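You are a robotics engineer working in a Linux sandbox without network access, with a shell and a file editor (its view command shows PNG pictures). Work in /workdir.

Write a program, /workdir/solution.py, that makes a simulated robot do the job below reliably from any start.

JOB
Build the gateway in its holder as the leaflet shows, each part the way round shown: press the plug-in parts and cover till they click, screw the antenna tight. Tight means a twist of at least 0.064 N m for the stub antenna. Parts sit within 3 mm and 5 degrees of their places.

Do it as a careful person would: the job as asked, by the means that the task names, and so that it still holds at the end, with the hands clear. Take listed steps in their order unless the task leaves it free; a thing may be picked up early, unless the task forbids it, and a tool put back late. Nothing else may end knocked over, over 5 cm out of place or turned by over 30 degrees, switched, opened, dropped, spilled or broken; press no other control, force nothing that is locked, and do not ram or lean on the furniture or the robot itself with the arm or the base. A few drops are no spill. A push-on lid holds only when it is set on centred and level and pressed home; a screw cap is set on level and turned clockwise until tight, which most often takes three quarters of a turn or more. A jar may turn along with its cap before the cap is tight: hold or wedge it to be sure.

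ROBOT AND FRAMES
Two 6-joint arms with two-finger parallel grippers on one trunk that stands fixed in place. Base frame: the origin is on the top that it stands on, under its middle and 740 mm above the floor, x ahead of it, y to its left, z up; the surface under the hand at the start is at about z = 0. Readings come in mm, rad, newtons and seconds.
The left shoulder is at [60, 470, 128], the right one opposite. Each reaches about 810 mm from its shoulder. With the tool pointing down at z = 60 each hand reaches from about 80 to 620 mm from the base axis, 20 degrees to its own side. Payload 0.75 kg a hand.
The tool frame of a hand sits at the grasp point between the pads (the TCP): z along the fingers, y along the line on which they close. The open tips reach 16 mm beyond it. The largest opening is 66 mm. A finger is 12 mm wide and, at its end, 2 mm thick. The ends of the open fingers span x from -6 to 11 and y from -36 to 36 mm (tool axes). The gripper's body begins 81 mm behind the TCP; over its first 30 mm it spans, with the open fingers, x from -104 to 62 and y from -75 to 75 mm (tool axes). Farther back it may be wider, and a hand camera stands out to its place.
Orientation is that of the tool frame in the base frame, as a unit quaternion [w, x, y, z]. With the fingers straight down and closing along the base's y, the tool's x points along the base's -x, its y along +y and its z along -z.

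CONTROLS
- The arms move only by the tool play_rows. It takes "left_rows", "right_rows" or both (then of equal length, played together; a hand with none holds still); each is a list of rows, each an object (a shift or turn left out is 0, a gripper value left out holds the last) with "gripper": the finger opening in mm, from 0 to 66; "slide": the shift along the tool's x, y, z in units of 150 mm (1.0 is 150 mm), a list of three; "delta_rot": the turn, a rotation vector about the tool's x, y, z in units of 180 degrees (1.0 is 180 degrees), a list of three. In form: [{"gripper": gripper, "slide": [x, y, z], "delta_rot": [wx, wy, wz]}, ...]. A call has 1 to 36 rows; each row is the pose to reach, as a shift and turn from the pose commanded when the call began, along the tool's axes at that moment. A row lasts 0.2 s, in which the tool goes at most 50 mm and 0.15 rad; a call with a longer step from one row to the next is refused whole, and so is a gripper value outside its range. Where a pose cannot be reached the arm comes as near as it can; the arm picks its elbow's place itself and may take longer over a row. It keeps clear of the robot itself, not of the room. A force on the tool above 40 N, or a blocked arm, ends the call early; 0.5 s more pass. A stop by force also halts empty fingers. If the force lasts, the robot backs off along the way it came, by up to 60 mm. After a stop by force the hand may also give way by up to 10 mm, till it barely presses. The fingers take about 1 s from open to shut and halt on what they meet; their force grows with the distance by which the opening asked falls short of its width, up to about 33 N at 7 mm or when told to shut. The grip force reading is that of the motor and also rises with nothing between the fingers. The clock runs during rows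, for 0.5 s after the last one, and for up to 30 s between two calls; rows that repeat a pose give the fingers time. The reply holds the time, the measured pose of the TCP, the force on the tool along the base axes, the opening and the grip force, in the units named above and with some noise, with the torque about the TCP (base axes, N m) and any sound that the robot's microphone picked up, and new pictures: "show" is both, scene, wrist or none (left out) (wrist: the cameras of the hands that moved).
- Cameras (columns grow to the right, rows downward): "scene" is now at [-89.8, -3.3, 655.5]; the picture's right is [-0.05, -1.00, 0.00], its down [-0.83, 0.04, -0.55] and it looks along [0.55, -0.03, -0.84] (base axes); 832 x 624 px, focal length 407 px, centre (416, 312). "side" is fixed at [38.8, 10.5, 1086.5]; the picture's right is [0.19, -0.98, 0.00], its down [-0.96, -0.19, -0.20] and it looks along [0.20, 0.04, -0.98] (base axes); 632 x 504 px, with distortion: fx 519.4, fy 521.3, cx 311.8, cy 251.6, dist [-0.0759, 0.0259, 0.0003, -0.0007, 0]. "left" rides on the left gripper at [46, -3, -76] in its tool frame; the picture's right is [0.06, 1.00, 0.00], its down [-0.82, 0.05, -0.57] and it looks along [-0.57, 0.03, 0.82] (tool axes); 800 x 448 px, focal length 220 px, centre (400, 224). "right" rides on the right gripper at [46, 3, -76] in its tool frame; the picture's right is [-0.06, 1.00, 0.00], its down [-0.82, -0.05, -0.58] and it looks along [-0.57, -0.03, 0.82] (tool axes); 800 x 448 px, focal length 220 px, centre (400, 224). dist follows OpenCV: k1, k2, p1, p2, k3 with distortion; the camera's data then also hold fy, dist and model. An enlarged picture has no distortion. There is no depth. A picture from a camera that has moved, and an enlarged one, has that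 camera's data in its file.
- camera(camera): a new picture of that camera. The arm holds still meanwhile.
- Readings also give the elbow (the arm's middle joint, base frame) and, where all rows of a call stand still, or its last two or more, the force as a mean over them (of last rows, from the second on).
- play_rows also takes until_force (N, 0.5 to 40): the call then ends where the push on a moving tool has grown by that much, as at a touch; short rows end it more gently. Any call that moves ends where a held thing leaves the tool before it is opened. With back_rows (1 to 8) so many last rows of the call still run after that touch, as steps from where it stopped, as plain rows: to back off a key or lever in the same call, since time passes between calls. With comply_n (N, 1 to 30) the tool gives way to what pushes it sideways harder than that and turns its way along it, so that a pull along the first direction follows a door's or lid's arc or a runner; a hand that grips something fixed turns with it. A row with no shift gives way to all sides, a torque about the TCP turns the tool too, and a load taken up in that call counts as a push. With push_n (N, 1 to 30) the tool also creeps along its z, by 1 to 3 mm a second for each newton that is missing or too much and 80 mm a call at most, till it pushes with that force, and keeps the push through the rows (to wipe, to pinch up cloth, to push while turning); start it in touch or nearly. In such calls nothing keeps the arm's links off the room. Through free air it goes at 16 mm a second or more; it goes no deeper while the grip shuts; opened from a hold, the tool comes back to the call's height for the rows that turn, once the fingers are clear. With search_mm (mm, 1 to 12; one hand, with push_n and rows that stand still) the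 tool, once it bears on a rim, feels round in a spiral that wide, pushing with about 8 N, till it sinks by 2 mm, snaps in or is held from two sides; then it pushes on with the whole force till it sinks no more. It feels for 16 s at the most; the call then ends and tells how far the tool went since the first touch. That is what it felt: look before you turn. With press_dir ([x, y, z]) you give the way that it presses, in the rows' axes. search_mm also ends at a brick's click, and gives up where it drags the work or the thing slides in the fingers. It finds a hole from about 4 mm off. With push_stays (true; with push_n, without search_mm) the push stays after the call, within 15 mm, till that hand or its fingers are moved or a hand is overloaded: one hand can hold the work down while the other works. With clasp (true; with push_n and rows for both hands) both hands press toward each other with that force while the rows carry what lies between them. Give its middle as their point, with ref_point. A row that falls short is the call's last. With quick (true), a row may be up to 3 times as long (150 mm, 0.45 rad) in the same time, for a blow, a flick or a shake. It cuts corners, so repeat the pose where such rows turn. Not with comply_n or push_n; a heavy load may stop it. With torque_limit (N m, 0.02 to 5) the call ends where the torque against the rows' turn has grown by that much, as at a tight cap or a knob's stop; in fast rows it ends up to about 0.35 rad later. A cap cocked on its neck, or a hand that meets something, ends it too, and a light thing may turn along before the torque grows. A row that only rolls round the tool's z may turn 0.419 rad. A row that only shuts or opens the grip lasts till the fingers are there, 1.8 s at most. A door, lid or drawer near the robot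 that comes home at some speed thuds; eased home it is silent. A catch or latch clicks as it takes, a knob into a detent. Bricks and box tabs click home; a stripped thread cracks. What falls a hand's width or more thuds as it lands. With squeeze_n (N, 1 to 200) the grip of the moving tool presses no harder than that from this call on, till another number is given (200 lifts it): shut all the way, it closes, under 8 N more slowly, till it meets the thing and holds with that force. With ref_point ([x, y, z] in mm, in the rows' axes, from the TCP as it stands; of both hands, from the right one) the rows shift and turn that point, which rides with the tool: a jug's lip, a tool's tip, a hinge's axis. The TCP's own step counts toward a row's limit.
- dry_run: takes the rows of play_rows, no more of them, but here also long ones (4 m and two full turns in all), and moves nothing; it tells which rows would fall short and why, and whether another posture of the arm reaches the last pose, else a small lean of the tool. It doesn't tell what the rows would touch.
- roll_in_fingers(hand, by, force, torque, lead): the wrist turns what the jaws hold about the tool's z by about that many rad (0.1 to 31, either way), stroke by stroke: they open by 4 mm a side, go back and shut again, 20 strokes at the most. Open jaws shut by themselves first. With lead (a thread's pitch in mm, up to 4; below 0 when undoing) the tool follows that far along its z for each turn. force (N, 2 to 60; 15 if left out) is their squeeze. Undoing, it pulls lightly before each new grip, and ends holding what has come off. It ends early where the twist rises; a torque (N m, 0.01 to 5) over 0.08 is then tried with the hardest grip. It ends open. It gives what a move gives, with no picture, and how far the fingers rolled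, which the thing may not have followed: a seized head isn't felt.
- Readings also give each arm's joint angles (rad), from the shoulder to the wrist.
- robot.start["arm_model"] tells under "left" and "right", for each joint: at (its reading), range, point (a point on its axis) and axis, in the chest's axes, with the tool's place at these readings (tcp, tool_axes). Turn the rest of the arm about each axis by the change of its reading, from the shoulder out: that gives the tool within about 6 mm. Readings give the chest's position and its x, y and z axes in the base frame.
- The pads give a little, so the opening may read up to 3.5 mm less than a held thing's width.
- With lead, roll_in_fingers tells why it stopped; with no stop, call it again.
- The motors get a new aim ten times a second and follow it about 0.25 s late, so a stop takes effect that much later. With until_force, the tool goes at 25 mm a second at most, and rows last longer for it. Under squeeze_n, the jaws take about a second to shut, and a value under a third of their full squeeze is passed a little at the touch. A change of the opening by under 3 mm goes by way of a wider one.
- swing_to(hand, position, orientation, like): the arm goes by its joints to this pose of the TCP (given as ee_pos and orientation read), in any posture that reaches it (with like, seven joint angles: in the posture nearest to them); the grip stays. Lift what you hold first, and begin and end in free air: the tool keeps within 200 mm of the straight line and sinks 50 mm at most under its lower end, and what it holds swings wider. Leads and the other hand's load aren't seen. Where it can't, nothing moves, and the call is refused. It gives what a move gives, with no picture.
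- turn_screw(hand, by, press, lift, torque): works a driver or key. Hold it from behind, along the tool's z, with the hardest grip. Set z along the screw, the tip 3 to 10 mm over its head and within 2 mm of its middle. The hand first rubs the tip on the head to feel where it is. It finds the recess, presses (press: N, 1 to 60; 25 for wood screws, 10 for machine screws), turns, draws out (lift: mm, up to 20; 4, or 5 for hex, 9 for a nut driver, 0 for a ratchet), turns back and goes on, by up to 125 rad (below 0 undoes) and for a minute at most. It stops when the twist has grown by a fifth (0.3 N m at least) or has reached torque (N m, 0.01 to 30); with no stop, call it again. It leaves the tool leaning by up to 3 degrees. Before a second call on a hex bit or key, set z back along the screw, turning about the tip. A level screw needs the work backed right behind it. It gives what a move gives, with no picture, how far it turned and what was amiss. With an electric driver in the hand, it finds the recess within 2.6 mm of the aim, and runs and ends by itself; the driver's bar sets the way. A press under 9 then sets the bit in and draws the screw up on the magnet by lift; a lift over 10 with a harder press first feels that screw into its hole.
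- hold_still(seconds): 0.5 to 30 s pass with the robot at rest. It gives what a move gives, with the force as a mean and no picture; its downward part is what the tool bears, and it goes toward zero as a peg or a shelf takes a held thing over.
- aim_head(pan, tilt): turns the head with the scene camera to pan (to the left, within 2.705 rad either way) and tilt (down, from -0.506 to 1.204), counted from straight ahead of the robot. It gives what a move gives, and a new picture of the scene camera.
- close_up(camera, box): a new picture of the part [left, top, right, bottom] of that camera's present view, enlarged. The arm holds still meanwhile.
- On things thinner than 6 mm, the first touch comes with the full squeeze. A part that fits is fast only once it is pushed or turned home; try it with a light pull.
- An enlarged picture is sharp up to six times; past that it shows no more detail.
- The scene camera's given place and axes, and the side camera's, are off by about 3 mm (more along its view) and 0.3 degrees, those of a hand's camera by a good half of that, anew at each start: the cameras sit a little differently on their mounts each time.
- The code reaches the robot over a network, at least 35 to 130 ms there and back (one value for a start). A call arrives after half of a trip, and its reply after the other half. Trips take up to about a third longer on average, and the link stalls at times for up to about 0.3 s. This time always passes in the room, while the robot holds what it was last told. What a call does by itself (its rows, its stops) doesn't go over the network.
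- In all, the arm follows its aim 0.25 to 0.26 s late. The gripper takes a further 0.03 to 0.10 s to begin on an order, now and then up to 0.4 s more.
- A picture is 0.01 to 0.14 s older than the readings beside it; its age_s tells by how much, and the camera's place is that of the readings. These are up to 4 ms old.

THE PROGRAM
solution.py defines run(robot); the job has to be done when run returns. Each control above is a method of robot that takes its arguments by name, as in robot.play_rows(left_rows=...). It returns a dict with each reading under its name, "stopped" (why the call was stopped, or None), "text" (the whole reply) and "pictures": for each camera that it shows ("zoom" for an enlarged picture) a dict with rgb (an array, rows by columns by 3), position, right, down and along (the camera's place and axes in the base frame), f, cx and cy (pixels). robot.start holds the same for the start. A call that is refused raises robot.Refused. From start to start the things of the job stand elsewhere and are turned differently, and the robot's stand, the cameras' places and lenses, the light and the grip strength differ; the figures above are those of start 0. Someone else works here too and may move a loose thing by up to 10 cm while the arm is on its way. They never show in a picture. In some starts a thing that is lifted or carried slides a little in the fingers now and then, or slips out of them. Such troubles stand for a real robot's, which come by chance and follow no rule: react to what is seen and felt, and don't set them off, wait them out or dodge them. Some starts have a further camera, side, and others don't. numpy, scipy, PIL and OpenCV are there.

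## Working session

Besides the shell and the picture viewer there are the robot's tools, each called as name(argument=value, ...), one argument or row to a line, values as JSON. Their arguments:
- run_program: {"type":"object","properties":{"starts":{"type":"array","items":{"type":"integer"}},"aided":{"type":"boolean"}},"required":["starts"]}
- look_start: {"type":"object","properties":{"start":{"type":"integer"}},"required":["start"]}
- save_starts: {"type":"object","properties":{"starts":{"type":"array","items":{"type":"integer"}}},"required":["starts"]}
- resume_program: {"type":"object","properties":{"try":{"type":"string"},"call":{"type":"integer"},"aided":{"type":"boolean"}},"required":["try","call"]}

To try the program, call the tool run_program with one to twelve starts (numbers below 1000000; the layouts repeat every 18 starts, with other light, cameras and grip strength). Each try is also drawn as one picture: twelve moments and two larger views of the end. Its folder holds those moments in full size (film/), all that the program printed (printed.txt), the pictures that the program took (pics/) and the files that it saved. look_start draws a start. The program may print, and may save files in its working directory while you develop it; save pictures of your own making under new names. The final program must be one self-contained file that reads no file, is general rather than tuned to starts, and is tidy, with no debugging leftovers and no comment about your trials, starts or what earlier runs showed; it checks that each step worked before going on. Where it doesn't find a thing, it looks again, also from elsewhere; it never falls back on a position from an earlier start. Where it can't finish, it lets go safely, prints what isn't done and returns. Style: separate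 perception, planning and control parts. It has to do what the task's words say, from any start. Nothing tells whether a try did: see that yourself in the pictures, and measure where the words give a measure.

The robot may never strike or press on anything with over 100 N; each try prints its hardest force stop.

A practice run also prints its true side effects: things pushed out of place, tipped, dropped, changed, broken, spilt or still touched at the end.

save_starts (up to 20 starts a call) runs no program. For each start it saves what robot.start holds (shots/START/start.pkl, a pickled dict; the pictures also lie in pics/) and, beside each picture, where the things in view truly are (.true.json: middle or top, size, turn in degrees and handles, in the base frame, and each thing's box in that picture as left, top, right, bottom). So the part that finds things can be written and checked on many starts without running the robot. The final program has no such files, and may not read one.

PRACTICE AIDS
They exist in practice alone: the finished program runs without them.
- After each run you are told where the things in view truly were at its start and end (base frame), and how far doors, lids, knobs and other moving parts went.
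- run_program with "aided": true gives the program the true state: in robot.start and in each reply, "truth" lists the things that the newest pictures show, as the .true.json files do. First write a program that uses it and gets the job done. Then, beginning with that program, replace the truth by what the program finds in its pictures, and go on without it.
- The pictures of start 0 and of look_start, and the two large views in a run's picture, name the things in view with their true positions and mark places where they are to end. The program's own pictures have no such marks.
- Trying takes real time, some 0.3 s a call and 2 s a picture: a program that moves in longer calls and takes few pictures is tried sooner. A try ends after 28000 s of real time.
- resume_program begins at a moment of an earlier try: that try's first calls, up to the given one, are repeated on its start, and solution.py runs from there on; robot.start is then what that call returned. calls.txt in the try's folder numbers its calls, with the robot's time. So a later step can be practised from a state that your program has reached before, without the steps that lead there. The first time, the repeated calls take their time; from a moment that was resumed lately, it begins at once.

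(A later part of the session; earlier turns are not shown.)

```bash
cd /workdir; cat src/c_parts.py
```

```text
# ======================================================================================
# The kit and the robot's own shape. A part's origin is the middle of its underside.
# ======================================================================================

TABLE, MAT = (105, 126, 148), (190, 148, 148)
BLACK, CHARCOAL, SLATE, GREY, LIGHT = (42, 44, 50), (68, 68, 72), (94, 96, 98), (143, 142, 138), (192, 191, 187)
WHITE, GOLD, COPPER, RED = (229, 226, 217), (225, 195, 115), (215, 145, 85), (190, 76, 71)
YELLOW, ORANGE, PURPLE = (231, 191, 63), (220, 125, 64), (119, 87, 163)
GREEN, BLUE, PALE_GREEN = (90, 158, 95), (95, 143, 210), (104, 183, 116)

ON_FRONT, ALONG_X = about("x", 90), about("y", 90)
LEDGE, BOARD_LEVEL, PCB = 15.0, 17.0, 3.0
RADIO_AT, INPUT_AT, RELAYS_AT, CELL_AT = (-47, -3.5), (47, -3.5), ((-8, 29), (28, 29)), (-45, 29)
SIGNAL_AT, POWER_AT, POST_AT = (-40, -31), (30, -31), (61, 32)
FINGERTIP = np.array([3.3, 0.0, 16.0])


def holder_model():
    """The holder with the housing in it."""
    m = Model()
    m.block(0, 0, 206, 130, 0, 8, GREY, bevel=0.7, creases=False)
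    for a, b in itertools.product((-1, 1), repeat=2):
        m.block(a * 84.45, b * 39.45, 7.7, 27.7, 8, 13.4, WHITE, bevel=0.5, creases=False)
        m.block(a * 69.9, b * 49.5, 19.4, 7.7, 8, 13.4, WHITE, bevel=0.5, creases=False)
        m.prism(circle(a * 96.7, b * 57.8, 8.5), 8, 8.6, (105, 105, 102), creases=False, trust=0.4)
    m.block(0, 0, 160, 90, 8, 11, SLATE, creases=False)
    m.rim(0, 0, 148.4, 78.5, 5.8, 11, LEDGE, SLATE)
    m.rim(0, 0, 148.4, 78.5, 2.2, LEDGE, 19.4, SLATE)
    m.block(0, -46.1, 15.7, 2, 8, 11.7, RED, creases=False)
    for x, y in ((-68, 33), (66, -32), (68, 33), (-66, -32)):
        m.prism(circle(x, y, 7.2), 11, BOARD_LEVEL, SLATE)
    for x, y in ((-68, 33), (66, -32)):
        m.stack([(circle(x, y, 3.7), BOARD_LEVEL), (circle(x, y, 3.7), 19), (circle(x, y, 1.5), 24)], GREY,
                creases=False)
    return m


def board_model():
    m, floor = Model(), PCB + 0.1
    m.block(0.1, 0, 146, 76.2, 0, PCB, (72, 125, 90), trust=0.5, creases=False)
    for (x, y), pad in ((RADIO_AT, PALE_GREEN), (INPUT_AT, BLUE)):
        m.rim(x, y, 46.1, 32.1, 2.0, PCB, 5.3, BLACK, chamfer=1.3)
        m.mark(rectangle(x, y, 46.1, 32.1), floor, pad, trust=0)
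        m.mark(rectangle(x + 19.65, y, 5.3, 19.35), floor, WHITE, 2)
        for i, side in itertools.product(range(6), (-1, 1)):
            m.mark(circle(x + (i - 2.5) * 5.71, y + side * 8, 2.45, 8), floor, GOLD, 2)
    for x, y in RELAYS_AT:
        m.rim(x, y, 20.1, 13.1, 2.0, PCB, 5.3, BLACK, chamfer=1.1)
        m.mark(rectangle(x, y, 20.1, 13.1), floor, CHARCOAL, trust=0)
        for a, b in itertools.product((-1, 1), repeat=2):
            m.mark(circle(x + a * 6, y + b * 2.87, 2.45, 8), floor, GOLD, 2)
    x, y = CELL_AT
    m.rim(x, y, 25.1, 14.5, 2.1, PCB, 5.5, BLACK, chamfer=1.1)
    m.mark(rectangle(x, y, 25.1, 14.5), floor, CHARCOAL, trust=0)
    m.mark(rectangle(x + 8.5, y, 8.1, 14.2), floor, RED, 2)
    for a, b in itertools.product((-1, 1), repeat=2):
        m.block(x + a * 9.5, y + b * 8, 3.6, 0.8, 5.5, 12.4, None, trust=0)
    for (x, y), ways, colour in ((SIGNAL_AT, 4, GREEN), (POWER_AT, 3, ORANGE)):
        m.rim(x, y, 5.1 * ways + 0.6, 11.6, 1.65, PCB, 8.65, colour, chamfer=1.4)
        m.mark(rectangle(x, y, 5.1 * ways + 0.6, 11.6), floor, colour, trust=0)
        for i in range(ways):
            m.mark(circle(x + (i - (ways - 1) / 2) * 5.08, y, 2.45, 8), floor, (185, 160, 85), 2)
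    m.block(0, -3, 22.1, 27.9, PCB, 21.5, (62, 62, 66), bevel=0.85, creases=False)
    for x, y in ((-67.6, 32.9), (65.8, -31.8)):
        m.mark(circle(x, y, 4.1), PCB, None, trust=0.5)
    m.stack([(circle(*POST_AT, diameter), z) for diameter, z in ((5.9, PCB), (5.9, 29), (3, 32))], (150, 125, 50),
            creases=False, trust=0.3)
    return m


def module_model(circuit, label):
    m = Model()
    m.block(0, 0, 46, 32, 0, 7.15, BLACK, bevel=0.85, creases=False)
    m.mark(rectangle(0, 0, 43, 29), 7.15, circuit, trust=0.3)
    m.block(-7.8, 0, 24.9, 22.45, 7.15, 14.2, (115, 125, 140), creases=False, trust=0.1)
    m.mark(rectangle(-7.8, 0, 24.9, 22.45), 14.2, (170, 172, 178), trust=0.3)
    m.mark(rectangle(-7.8, 0, 23.6, 21.1), 14.2, label, 2)
    m.block(17.4, 0, 7.7, 20.25, 7.15, 14.2, LIGHT, creases=False, trust=0.1)
    m.mark(rectangle(17.4, 0, 7.7, 20.25), 14.2, LIGHT)
    m.mark(rectangle(17.4, 0, 5.57, 18.1), 14.2, (48, 48, 50), 2)
    return m


def relay_model():
    m = Model()
    m.block(0, 0, 20, 12.9, 0, 16, YELLOW, bevel=0.4)
    for side in (-1, 1):
        m.mark(rectangle(side * 7.1, 0, 2, 8.15), 16, (48, 44, 42))
    return m


def cell_model():
    m = Model()
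    m.prism(circle(-7.25, 0, 14.5, 24), -12.5, 5.35, PURPLE, place=ALONG_X)
    m.prism(circle(-7.25, 0, 14.5, 24), 5.35, 11.35, RED, place=ALONG_X)
    return m


def cover_model():
    m = Model()
    m.block(0, 0, 160, 45, 0, 38, LIGHT)
    m.block(0, -33.75, 160, 22.5, 0, 12.7, LIGHT)
    m.block(0, 33.75, 160, 22.5, 0, 23.85, LIGHT)
    m.mark(rectangle(0, 0, 144.8, 30), 38, (55, 60, 72))
    m.mark(rectangle(*SIGNAL_AT, 22.6, 13.2), 12.7, (55, 65, 75))
    m.mark(rectangle(*POWER_AT, 17.5, 13.2), 12.7, (55, 65, 75))
    m.mark(circle(*POST_AT, 8.7), 23.85, (45, 45, 52))
    return m


def terminal_model(ways, colour):
    m = Model()
    m.block(0, 0, 5.08 * ways - 0.2, 10.9, 0, 24.9, colour, bevel=0.45)
    for i in range(ways):
        x = (i - (ways - 1) / 2) * 5.08
        m.mark(circle(x, 0, 3.6), 24.9, None)
        for face in (ON_FRONT, about("z", 180) @ ON_FRONT):
            m.mark(rectangle(x, 16.6, 3.05, 4.05), 5.45, BLACK, place=face)
    return m


def antenna_model():
    m = Model()
    m.prism(circle(0, 0, 11.6, 20), 0, 9.6, COPPER, creases=False)
    m.stack([(circle(0, 0, diameter, 20), z) for diameter, z in ((11.9, 9.6), (11.4, 50), (9.5, 56.1), (4, 58))],
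            (62, 60, 68), creases=False)
    return m


def leaflet_model():
    m = Model()
    m.stack([(rectangle(0, -95.5, 420, 2), 0), (rectangle(0, 38, 420, 2), 265)], WHITE, creases=False)
    return m


def leaflet_bulk():
    m = Model()
    m.stack([(rectangle(0, -10, 425, 213), 0), (rectangle(0, 28, 425, 22), 265)], None)
    return m


def finger_model(gap):
    """Both fingers in the tool's frame."""
    m, colour = Model(), (40, 41, 48)
    knuckle = np.array([(19.2, -38.8), (-20.7, -38.8), (-26.8, -55.8), (18.7, -59), (25.6, -54.8), (27.1, -50.8),
                        (26.1, -46.3)])
    for side in (-1, 1):
        def section(back, front, inner, outer):
            return rectangle((back + front) / 2, side * (gap + inner + outer) / 2, front - back, outer - inner)

        m.stack([(section(-20.7, 19.2, 5.8, 25.1), -38.8), (section(-1.5, 8.4, -0.15, 1.4), 15.9)], colour,
                creases=False)
        near, far = sorted((-side * (gap / 2 + 6.5), -side * (gap / 2 + 25.2)))
        m.prism(knuckle, near, far, colour, trust=0, place=ON_FRONT)
        m.prism(section(-22.3, 18.7, 8, 25.2), -97, -58, colour, trust=0)
    return m


def gripper_model():
    """The gripper's rail, its two cameras and the wrist, in the tool's frame."""
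    m = Model()
    m.block(-4, 0, 66, 150, -133, -83, None)
    m.prism(np.array([(-34, -110), (-105, -93), (-116, -117), (-73, -139), (-34, -134)]), -24, 24, None, place=ON_FRONT)
    m.block(42, 0, 42, 30, -96, -73, None)
    m.block(0, 0, 70, 70, -240, -133, None)
    return m


def stand_model(shoulders, head):
    """The mast that leans back to the head, and the feet of the arms."""
    m = Model()
    m.prism(circle(0, 0, 105), 0, 10, BLACK)
    m.stack([(circle(0, 0, 64), 0), (circle(head[0] - 45, head[1], 44), head[2] - 60)], BLACK)
    for x, y, z in shoulders:
        m.prism(circle(x, y, 225, 8), 0, 22, BLACK)
        m.prism(circle(x, y, 150), 22, z + 30, BLACK)
    return m


class Kind:
    """What is known of one sort of thing.

    areas: how many square mm of which colours a view from above shows of it.
    rests: the turns in which it may lie, the usual one first. period: the turn after which it looks the same.
    axis: the number of the axis about which it is round, if any.
    holds: where the fingertips go, along which of its axes they close, its width there, and the most that they
    may be open beyond that width.
    entry: the height above its seat at which it meets its guides. force: the hardest push to seat it (N).
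    """

    def __init__(self, name, model, areas, rests=(), period=360, axis=None, holds=(), entry=0.0, force=0.0, bulk=None):
        self.name, self.model, self.areas, self.period, self.axis = name, model, areas, period, axis
        self.rests = [np.eye(4)] + list(rests)
        self.holds, self.entry, self.force, self.bulk = holds, entry, force, bulk or model
        self.corners = model.corners
        low, high = self.corners.min(0), self.corners.max(0)
        self.middle, self.size = (low + high) / 2, high - low
        self.span = float(np.linalg.norm(self.size))
        self.small = self.span < 80

    def resting(self, rest, yaw, position):
        """Its pose with the middle over a position and the lowest corner at that position's height."""
        turned = about("z", yaw) @ rest
        middle = apply(turned, self.middle)
        return shift(*(position - np.r_[middle[:2], apply(turned, self.corners)[:, 2].min()])) @ turned

    def turned(self, axis, degrees):
        """A turn about one of its axes through its middle."""
        return shift(*self.middle) @ about(axis, degrees) @ shift(*-self.middle)

    def tidied(self, place):
        """The same pose, with a round thing rolled so that its z (or else its x) points as far up as it can."""
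        if self.axis is None:
            return place
        raised = 2 if self.axis == 0 else 0
        rolls = [place @ self.turned("xyz"[self.axis], degrees) for degrees in range(0, 360, 2)]
        return max(rolls, key=lambda rolled: rolled[2, raised]) if abs(place[2, self.axis]) < 0.8 else place

    def lowest(self, place):
        return float(apply(place, self.corners)[:, 2].min())


TOPPLED = (about("x", 90), about("y", 90), about("x", 180))
MODULE_HOLDS = [((-4, 0, 8), "y", 22.5, 6), ((0, 0, 4.5), "y", 32, 16)]
LEAFLET = Kind("leaflet", leaflet_model(), {LIGHT: 60000}, bulk=leaflet_bulk())
HOLDER = Kind("holder", holder_model(), {LIGHT: 9000, SLATE: 9000})
BOARD = Kind("main board", board_model(), {GREEN: 3500, BLUE: 700},
             holds=[((0, -3, 10), "y", 28, 16), ((0, -3, 10), "x", 22, 16)], entry=7, force=12)
INPUT = Kind("input module", module_model((44, 63, 101), BLUE), {BLUE: 400}, TOPPLED,
             holds=MODULE_HOLDS, entry=2.4, force=32)
RADIO = Kind("radio module", module_model((44, 80, 61), PALE_GREEN), {GREEN: 600}, TOPPLED,
             holds=MODULE_HOLDS, entry=2.4, force=32)
RELAY = Kind("relay", relay_model(), {YELLOW: 300}, TOPPLED, period=180,
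             holds=[((0, 0, 7), "x", 20, 16), ((0, 0, 7), "y", 13, 16)], entry=2.4, force=32)
CELL = Kind("backup cell", cell_model(), {PURPLE: 200}, (about("y", 90), about("y", -90)), axis=0,
            holds=[((0, 0, 5.5), "y", 14.5, 16)], entry=9.5, force=32)
COVER = Kind("cover", cover_model(), {LIGHT: 9000, BLACK: 2000},
             holds=[((0, 0, 27.5), "y", 45, 16)], entry=8.5, force=36)
SIGNAL = Kind("signal terminal", terminal_model(4, GREEN), {GREEN: 350}, TOPPLED, period=180,
              holds=[((0, 0, 16), "x", 20.2, 16), ((0, 0, 16), "y", 11, 16)], entry=8, force=32)
POWER = Kind("power terminal", terminal_model(3, ORANGE), {ORANGE: 250}, TOPPLED, period=180,
             holds=[((0, 0, 16), "x", 15.1, 16), ((0, 0, 16), "y", 11, 16)], entry=8, force=32)
ANTENNA = Kind("stub antenna", antenna_model(), {BLACK: 450}, (about("y", 90),), axis=2,
               holds=[((0, 0, 32), "y", 11.7, 16)], entry=7)


def on_board(spot, z=PCB):
    return shift(*spot, BOARD_LEVEL + z)


# The leaflet's steps in their order, each with the part's seat in the holder's frame.
STEPS = [(BOARD, shift(z=BOARD_LEVEL)), (INPUT, on_board(INPUT_AT)), (RADIO, on_board(RADIO_AT)),
         (RELAY, on_board(RELAYS_AT[0])), (RELAY, on_board(RELAYS_AT[1])), (CELL, on_board(CELL_AT)),
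         (COVER, shift(z=LEDGE)), (SIGNAL, on_board(SIGNAL_AT)), (POWER, on_board(POWER_AT)),
         (ANTENNA, on_board(POST_AT, 24))]
ANTENNA_TORQUE = 0.064


class Thing:
    """One thing of the job, its seat, and where it was last seen (None while it is lost)."""

    def __init__(self, kind, seat=None):
        self.kind, self.seat, self.pose, self.fitted = kind, seat, None, False
```

```bash
cd /workdir; cat src/d_fit.py src/e_find.py
```

```text
# ======================================================================================
# Perception: pictures, and fitting models to them
# ======================================================================================


def tones(colours):
    """Two hue coordinates and a lightly weighted brightness, which change little with the light."""
    logs = np.log(np.asarray(colours, np.float32) + 14)
    red, green, blue = logs[..., 0], logs[..., 1], logs[..., 2]
    return np.stack([red - green, (red + green) / 2 - blue, (red + green + blue) / 6], axis=-1)


def having_hue(pixels, colour, tolerance):
    close = np.linalg.norm((tones(pixels) - tones(colour))[:, :2], axis=1) < tolerance
    return pixels[close & (pixels.max(1) > 70)]


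def white_balance(picture):
    """Gains for red, green and blue that give the table in a picture its usual colour."""
    pixels = np.asarray(picture["rgb"], np.float32)[::4, ::4].reshape(-1, 3)
    table = np.array(TABLE, float)
    for tolerance in (0.28, 0.18, 0.12):
        alike = having_hue(pixels, table, tolerance)
        if len(alike) > 200:
            table = np.median(alike, axis=0)
    return TABLE / table


class View:
    """A picture, evened out in colour and exposure, and its camera's pose (x right, y down, z ahead)."""

    def __init__(self, picture, balance=1.0, camera_pose=None):
        rgb = np.asarray(picture["rgb"], np.float32) * np.asarray(balance, np.float32)
        pixels = rgb[::6, ::6].reshape(-1, 3)
        levels = np.concatenate([having_hue(pixels, colour, 0.16).mean(1) / np.mean(colour) for colour in (TABLE, MAT)])
        exposure = np.median(levels) if len(levels) > 0.15 * len(pixels) else pixels.mean() / 105
        self.smooth = cv2.GaussianBlur(rgb / np.float32(np.clip(exposure, 0.6, 1.6)), (0, 0), 0.9)
        self.focal, self.middle = float(picture["f"]), np.array([picture["cx"], picture["cy"]], float)
        self.size = np.array(rgb.shape[1::-1])
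        axes = np.array([picture["right"], picture["down"], picture["along"]], float).T
        told = pose(Rotation.from_matrix(axes).as_matrix(), picture["position"])
        self.pose = told if camera_pose is None else camera_pose

    def pixels(self, local):
        return local[..., :2] / np.maximum(local[..., 2:], 1.0) * self.focal + self.middle

    def project(self, points):
        return self.pixels(apply(inverse(self.pose), points))

    def rays(self, pixels):
        """Directions in the camera's frame, one unit deep."""
        flat = (np.asarray(pixels, float) - self.middle) / self.focal
        return np.concatenate([flat, np.ones_like(flat[..., :1])], axis=-1)

    def on_level(self, pixels, z):
        """Where the rays through these pixels meet a level plane."""
        rays = self.rays(pixels) @ self.pose[:3, :3].T
        return self.pose[:3, 3] + rays * (z - self.pose[2, 3]) / np.minimum(rays[..., 2:], -1e-3)

    def shows(self, pixels, margin=0):
        return np.all((pixels > margin) & (pixels < self.size - margin), axis=-1)

    def sample(self, pixels):
        grid = (pixels - 0.5).astype(np.float32)
        return cv2.remap(self.smooth, grid[..., 0], grid[..., 1], cv2.INTER_LINEAR, borderMode=cv2.BORDER_REPLICATE)


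class Hits:
    """What the rays through some pixels meet first among things, given as (model, pose) pairs."""

    def __init__(self, view, things, pixels, up=UP):
        count = len(pixels)
        self.depth = np.full(count, np.inf)
        self.thing, self.solid = np.full(count, -1), np.full(count, -1)
        self.colour, self.normal = np.full((count, 3), np.nan), np.zeros((count, 3))
        rays = view.rays(pixels)
        for number, (model, place) in enumerate(things):
            local = inverse(view.pose) @ place
            eye = inverse(local)[:3, 3]
            directions = rays @ local[:3, :3]
            for index, solid in enumerate(model.solids):
                corners = apply(local, solid.corners)
                if corners[:, 2].max() < 1:
                    continue
                chosen = np.arange(count)
                if corners[:, 2].min() > 1:
                    outline = view.pixels(corners)
                    low, high = outline.min(0), outline.max(0)
                    chosen = np.flatnonzero((pixels[:, 0] >= low[0]) & (pixels[:, 0] <= high[0])
                                            & (pixels[:, 1] >= low[1]) & (pixels[:, 1] <= high[1]))
                if not len(chosen):
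                    continue
                slope = directions[chosen] @ solid.normals.T + 1e-12
                reach = (solid.offsets - solid.normals @ eye) / slope
                entries = np.where(slope < 0, reach, -np.inf)
                face, entry = entries.argmax(1), entries.max(1)
                hit = (entry < np.where(slope > 0, reach, np.inf).min(1)) & (entry > 0) & (entry < self.depth[chosen])
                chosen = chosen[hit]
                self.depth[chosen], self.thing[chosen], self.solid[chosen] = entry[hit], number, index
                self.normal[chosen] = solid.normals[face[hit]] @ place[:3, :3].T
                self.colour[chosen] = np.nan if solid.colour is None else solid.colour
        self.colour *= (0.62 + 0.38 * np.clip(self.normal @ up, 0, 1))[:, None]


class Edges:
    """Points on the edges of a model that a view should show, with the colours on their two sides."""

    def __init__(self, view, model, place, others=(), spacing=7.0, up=UP):
        self.view = view
        local = inverse(view.pose) @ place
        ends = np.concatenate([solid.edges for solid in model.solids])
        owner = np.concatenate([np.full(len(solid.edges), i) for i, solid in enumerate(model.solids)])
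        trust = np.array([solid.trust for solid in model.solids])[owner]
        flat = view.pixels(apply(local, ends))
        lengths = np.minimum(np.linalg.norm(flat[:, 1] - flat[:, 0], axis=1), 2000)
        counts = np.where((lengths > 1.2) & (trust > 0), np.ceil(lengths / spacing), 0).astype(int)
        edge = np.repeat(np.arange(len(ends)), counts)
        share = (np.arange(len(edge)) - np.repeat(np.cumsum(counts) - counts, counts) + 0.5) / counts[edge]
        points = ends[edge, 0] + share[:, None] * (ends[edge, 1] - ends[edge, 0])
        seen = apply(local, points)
        keep = view.shows(view.pixels(seen), 4) & (seen[:, 2] > 20)
        edge, points, seen = edge[keep], points[keep], seen[keep]
        across = unit(flat[edge, 1] - flat[edge, 0])[:, ::-1] * (1, -1)
        pixels, n = view.pixels(seen), len(edge)
        things = [(model, place)] + list(others)
        hits = Hits(view, things, np.vstack([pixels - 0.05 * across, pixels + 0.05 * across,
                                             pixels - 1.8 * across, pixels + 1.8 * across]), up)
        depth, solid, thing = (a.reshape(4, n) for a in (hits.depth, hits.solid, hits.thing))
        colour, normal = hits.colour.reshape(4, n, 3), hits.normal.reshape(4, n, 3)
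        own = (thing[:2] == 0) & (solid[:2] == owner[edge])
        visible = own.any(0) & (depth[:2].min(0) > seen[:, 2] - 0.4)
        visible &= ~((thing[2:] > 0) & (depth[2:] < seen[:, 2] - 1)).any(0)
        known = ~np.isnan(colour[..., 0])
        plain = np.nan_to_num(colour, nan=0.0)
        sharp = (np.abs(plain[0] - plain[1]).max(1) > 8) | (known[0] != known[1])
        contrast = np.linalg.norm(plain[3] - plain[2], axis=1)
        outline = known[2] != known[3]
        inside = own.all(0)
        creases = np.array([solid.creases for solid in model.solids])[owner[edge]]
        keep = visible & sharp & (outline | (contrast > 25)) & (creases | ~inside)
        keep &= ~inside | (np.sum(normal[0] * normal[1], axis=1) < 0.85)
        self.points, self.across, self.edge = points[keep], across[keep], edge[keep]
        self.sides = colour[2:, keep]
        self.weight = (trust[edge] * np.minimum(lengths[edge] / counts[edge] / spacing, 1)
                       * np.where(inside, 0.3, 1.0))[keep]

    def search(self, place, reach):
        """Looks across each edge for the step in colour that suits it. Gives places and strengths."""
        pixels = self.view.project(apply(place, self.points))
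        steps = np.arange(-reach - 3, reach + 4)
        lines = pixels[:, None] + steps[None, :, None] * self.across[:, None]
        along = 1.2 * self.across[:, None, ::-1] * (1, -1)
        profile = (self.view.sample(lines - along) + self.view.sample(lines + along)) / 2
        slope = profile[:, 3:-1] - profile[:, 1:-3]
        steepness = np.linalg.norm(slope, axis=2)
        left, middle, right = steepness[:, :-2], steepness[:, 1:-1], steepness[:, 2:]
        before, after = tones(profile[:, :-6]), tones(profile[:, 6:])
        first, second = tones(self.sides[0])[:, None], tones(self.sides[1])[:, None]
        expected = np.where(np.isnan(second), after, second) - np.where(np.isnan(first), before, first)
        suits = np.clip(np.sum(unit(expected) * unit(after - before), axis=2), 0, 1) ** 2
        likeness = np.exp(-np.nan_to_num(np.sum((before - first) ** 2, axis=2)) / 1.2
                          - np.nan_to_num(np.sum((after - second) ** 2, axis=2)) / 1.2)
        strength = suits * likeness * middle ** 2 / (middle ** 2 + 14 ** 2)
        strength *= (middle >= left) & (middle > right) & self.view.shows(lines[:, 3:-3], 2)
        best = np.argmax(strength * np.exp(-0.5 * (steps[3:-3] / (reach + 1)) ** 2), axis=1)
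        pick = np.arange(len(best)), best
        fraction = 0.5 * (left[pick] - right[pick]) / np.minimum(left[pick] - 2 * middle[pick] + right[pick], -1e-6)
        found = pixels + (steps[3:-3][best] + np.clip(fraction, -0.5, 0.5))[:, None] * self.across
        return found, strength[pick]

    def misfit(self, place, found):
        """How far each found edge lies from the model's (pixels), and its change with the pose."""
        view = self.view
        world = apply(place, self.points)
        local = apply(inverse(view.pose), world)
        gradient = np.c_[self.across, -np.sum(self.across * local[:, :2], axis=1) / local[:, 2]]
        gradient = (gradient * view.focal / local[:, 2:]) @ view.pose[:3, :3].T
        return (np.sum((found - view.pixels(local)) * self.across, axis=1),
                np.c_[gradient, np.cross(world - place[:3, 3], gradient)])


def stiffness(millimetres, degrees, axes=np.eye(3)):
    """Weights that tie a fit to its prior pose, from the doubt along and about three axes."""
    doubt = np.r_[np.broadcast_to(millimetres, 3), np.radians(np.broadcast_to(degrees, 3))]
    frame = np.kron(np.eye(2), axes[:3, :3])
    return frame @ np.diag(doubt ** -2.0) @ frame.T


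class Fit:
    """The pose at which a model's edges best match those in some views.

    score is the share of the model's visible edges that were found where they should be.
    """

    def __init__(self, model, sights, start, weights, reaches=(12, 7, 4, 3), prior=None, up=UP, spacing=7.0):
        self.pose, self.score, self.support, self.certainty = start, 0.0, 0.0, weights
        prior = start if prior is None else prior
        for reach in reaches:
            edges = [Edges(view, model, self.pose, others, spacing, up) for view, others in sights]
            edges = [e for e in edges if len(e.points) > 3]
            if not edges:
                self.score = 0.0
                return
            weight = np.concatenate([e.weight for e in edges])
            for _ in range(2):
                matches = [e.search(self.pose, reach) for e in edges]
                strength = np.concatenate([match[1] for match in matches])
                for width in (1.0, 0.6, 0.35, 0.3):
                    parts = [e.misfit(self.pose, match[0]) for e, match in zip(edges, matches)]
                    misfit, change = (np.concatenate(part) for part in zip(*parts))
                    trust = 0.5 * weight * strength / (1 + (misfit / (width * (reach + 1))) ** 2) ** 2
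                    self.certainty = change.T @ (change * trust[:, None]) + weights
                    pull = change.T @ (trust * misfit) + weights @ difference(prior, self.pose)
                    self.pose = nudged(self.pose, np.linalg.solve(self.certainty, pull))
            self.support = float(np.sum(weight * np.minimum(strength / 0.35, 1) * np.exp(-(misfit / 1.8) ** 2)))
            self.score = self.support / float(weight.sum())

    def doubt(self):
        """Standard errors of the position (mm) and of the turn (degrees), at their worst."""
        spread = np.linalg.inv(self.certainty)
        return (math.sqrt(np.linalg.eigvalsh(spread[:3, :3])[-1]),
                math.degrees(math.sqrt(np.linalg.eigvalsh(spread[3:, 3:])[-1])))


# ======================================================================================
# Perception: finding things
# ======================================================================================

TOP_SHADES, SIDE_SHADES = (0.7, 0.9, 1.15), (0.35, 0.55, 0.85)
PALETTE = {TABLE: (0.6, 0.8, 1.0, 1.2), MAT: (0.6, 0.8, 1.0, 1.2), BLACK: (0.7, 1.2), SLATE: (0.85, 1.15),
           LIGHT: (0.7, 0.9, 1.2), BLUE: (0.9, 1.15), GREEN: (0.5, 0.75, 1.1), YELLOW: (0.45, 0.7, 1.05),
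           ORANGE: (0.45, 0.7, 1.05), PURPLE: (0.6, 1.0)}


def mismatch(picture_tones, colour, shades):
    """Squared distance of each pixel's tone from the nearest shade of a colour."""
    return np.min([np.sum((picture_tones - tone) ** 2, axis=-1) for tone in tones(np.outer(shades, colour))], axis=0)


def nearest_colour(colours):
    picture_tones = tones(colours)
    return np.argmin([mismatch(picture_tones, colour, shades) for colour, shades in PALETTE.items()], axis=0)


class ColourMap:
    """The table from above, as one mask for each colour of the palette."""

    CELL, CORNER, CELLS = 2.0, np.array([-90.0, -640.0]), (430, 620)

    def __init__(self, views):
        cells = np.moveaxis(np.indices(self.CELLS), 0, -1)
        self.points = np.dstack([self.CORNER + cells * self.CELL, np.full(self.CELLS, 10.0)])
        self.view = views[0]
        colours = np.full(self.points.shape, TABLE, np.float32)
        for view in views:
            pixels = view.project(self.points)
            shown = view.shows(pixels, 1)
            colours[shown] = view.sample(pixels)[shown]
        labels = nearest_colour(colours)
        self.masks = {colour: labels == number for number, colour in enumerate(PALETTE)}
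        self.bare = self.masks[TABLE].copy()

    def explain(self, model, place, wholly):
        """Takes the colours of a known thing off the map; with wholly, all that its outline covers."""
        hits = Hits(self.view, [(model, place)], self.view.project(self.points[::2, ::2]).reshape(-1, 2))
        labels = np.where(hits.thing == 0, nearest_colour(np.nan_to_num(hits.colour)), -1)
        labels = np.kron(labels.reshape(self.points[::2, ::2].shape[:2]), np.ones((2, 2), int))
        for number, colour in enumerate(PALETTE):
            own = labels >= 0 if wholly or colour in (BLACK, SLATE, LIGHT) else labels == number
            self.masks[colour] &= cv2.dilate(own.astype(np.uint8), np.ones((7, 7), np.uint8)) == 0

    def spots(self, kind, count):
        """The places whose colours best suit a kind of thing."""
        spread = max(kind.size[:2].max(), 0.7 * kind.size[2]) / self.CELL / 2.4
        score = np.ones(self.CELLS, np.float32)
        for colour, area in kind.areas.items():
            mask = self.masks[colour].astype(np.float32)
            near, around = (cv2.GaussianBlur(mask, (0, 0), s) * 2 * math.pi * (s * self.CELL) ** 2 / area
                            for s in (spread, 2.5 * spread))
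            score *= near / (near + 0.5) / (1 + (around / 4) ** 2)
        spots = []
        for _ in range(count):
            cell = np.unravel_index(score.argmax(), score.shape)
            if score[cell] < 0.15 ** len(kind.areas):
                break
            middle = self.view.on_level(self.view.project(self.points[cell]), 3 + kind.middle[2])
            spots.append(np.r_[middle[:2], 3.0])
            cv2.circle(score, (int(cell[1]), int(cell[0])), int(2.2 * spread), 0, -1)
        return spots

    def is_bare(self, spot, radius):
        return self.bare[np.linalg.norm(self.points[..., :2] - spot[:2], axis=-1) < radius].mean() > 0.97


class Patch:
    """A coarse cut-out of a view, in which a model is slid about to where its colours fit best."""

    HALF, LIMIT = 22, 0.12

    def __init__(self, view, centre, span, leeway, others):
        self.view, self.centre = view, view.project(centre)
        scale = view.focal / max(apply(inverse(view.pose), centre)[2], 30.0)
        self.step = 0.56 * span * scale / self.HALF
        self.leeway = int(leeway * scale / self.step) + 1
        pixels = self.grid(self.HALF + self.leeway)
        blur = 0.25 * self.step * np.array([(-1, -1), (-1, 1), (1, -1), (1, 1)])
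        self.tones = tones(np.mean([view.sample(pixels + offset) for offset in blur], axis=0))
        hidden = Hits(view, others, pixels.reshape(-1, 2)).thing.reshape(pixels.shape[:2]) >= 0
        self.usable = view.shows(pixels) & ~hidden
        self.ground = np.minimum(*(mismatch(self.tones, colour, PALETTE[colour]) for colour in (TABLE, MAT)))
        self.gains = {}

    def grid(self, half):
        steps = np.arange(-half, half + 1) * self.step
        return self.centre + np.stack(np.meshgrid(steps, steps), axis=-1)

    def gain(self, colour, on_top):
        """How much better than the bare ground a colour explains each pixel, from -1 to 1."""
        if (colour, on_top) not in self.gains:
            own = mismatch(self.tones, colour, TOP_SHADES if on_top else SIDE_SHADES)
            gain = np.exp(-own / self.LIMIT) - np.exp(-self.ground / self.LIMIT * 2)
            self.gains[colour, on_top] = (gain * self.usable).astype(np.float32)
        return self.gains[colour, on_top]

    def scores(self, model, place):
        """The summed gain of a model for every shift, and the number of cells that it covers."""
        pixels = self.grid(self.HALF)
        hits = Hits(self.view, [(model, place)], pixels.reshape(-1, 2))
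        colours = list({solid.colour for solid in model.solids} - {None})
        numbers = np.array([colours.index(s.colour) if s.colour else -1 for s in model.solids] + [-1])[hits.solid]
        total = np.zeros((2 * self.leeway + 1,) * 2, np.float32)
        for (number, colour), on_top in itertools.product(enumerate(colours), (True, False)):
            mask = (numbers == number) & ((hits.normal[:, 2] > 0.6) == on_top)
            if mask.any():
                mask = mask.reshape(pixels.shape[:2]).astype(np.float32)
                total += cv2.matchTemplate(self.gain(colour, on_top), mask, cv2.TM_CCORR)
        return total, max(int(np.sum(numbers >= 0)), 1)

    def slide(self, kind, place):
        """The gain at the best level shift of a thing, and its pose there."""
        total, _ = self.scores(kind.model, place)
        row, column = np.unravel_index(total.argmax(), total.shape)
        middle = apply(place, kind.middle)
        pixel = self.view.project(middle) + (np.array([column, row]) - self.leeway) * self.step
        return float(total[row, column]), shift(*(self.view.on_level(pixel, middle[2]) - middle)) @ place


class Sighting:
    """A fitted pose of a thing, and how well its edges and its colours agree with the view."""

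    def __init__(self, view, kind, start, others, height_doubt, rough=True):
        tilt_doubt = 10.0 if kind.small else 1.5
        scale = view.focal / np.linalg.norm(apply(start, kind.middle) - view.pose[:3, 3])
        reach = int(np.clip(0.07 * kind.span * scale, 4, 18))
        fit = Fit(kind.model, [(view, others)], start, stiffness((20, 20, height_doubt), (tilt_doubt, tilt_doubt, 15)),
                  (reach, (reach + 5) // 2, 4, 3) if rough else (4, 3),
                  spacing=float(np.clip(kind.span * scale / 45, 2.5, 7)))
        patch = Patch(view, apply(fit.pose, kind.middle), kind.span, 0, others)
        total, cells = patch.scores(kind.model, fit.pose)
        self.pose, self.edges, self.fill = kind.tidied(fit.pose), fit.score, float(total.max()) / cells
        self.merit = fit.support * fit.score ** 2 * math.sqrt(max(self.fill, 0.0))
        self.sure = self.edges > 0.55 and self.fill > 0.12


def resting_poses(kind, spot):
    """Every way in which a thing may lie at a spot, in steps of a turn fine enough to start a fit."""
    places = []
    for rest in kind.rests:
        round_from_above = kind.axis is not None and abs(rest[2, kind.axis]) > 0.9
        period = 1 if round_from_above else kind.period if rest[2, 2] > 0.9 else 360
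        places += [kind.resting(rest, yaw, spot) for yaw in np.arange(0, period, 15 if kind.small else 10)]
    return places


def twins(view, kind, place):
    """The other poses in which a box shows the same outline: turned over, or mirrored in depth."""
    middle = apply(place, kind.middle)
    sight = unit(middle - view.pose[:3, 3])
    mirrored = pose((np.eye(3) - 2 * np.outer(sight, sight)) @ place[:3, :3] * (1, 1, -1), middle) @ shift(*-kind.middle)
    return [mirrored] + [start @ kind.turned(axis, 180) for start in (place, mirrored) for axis in "xyz"]


def recognise(view, kind, guesses, leeway, others=(), height_doubt=3.0, tries=4):
    """The best sighting of a thing, starting from some guessed poses that may be leeway mm off."""
    patch = Patch(view, apply(guesses[0], kind.middle), kind.span, leeway, others)
    ranked = sorted((patch.slide(kind, guess) for guess in guesses), key=lambda entry: -entry[0])
    starts = []
    for _, place in ranked:
        if len(starts) < tries and all(apart(place, start)[1] > 20 for start in starts):
            starts.append(place)
    sightings = [Sighting(view, kind, start, others, height_doubt) for start in starts]
    if kind.small and len(guesses) > 1:
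        best = max(sightings, key=lambda sighting: sighting.merit).pose
        sightings += [Sighting(view, kind, twin, others, height_doubt, rough=False) for twin in twins(view, kind, best)]
    return max(sightings, key=lambda sighting: sighting.merit * (1.0 if sighting.pose[2, 2] > -0.5 else 0.85))
```

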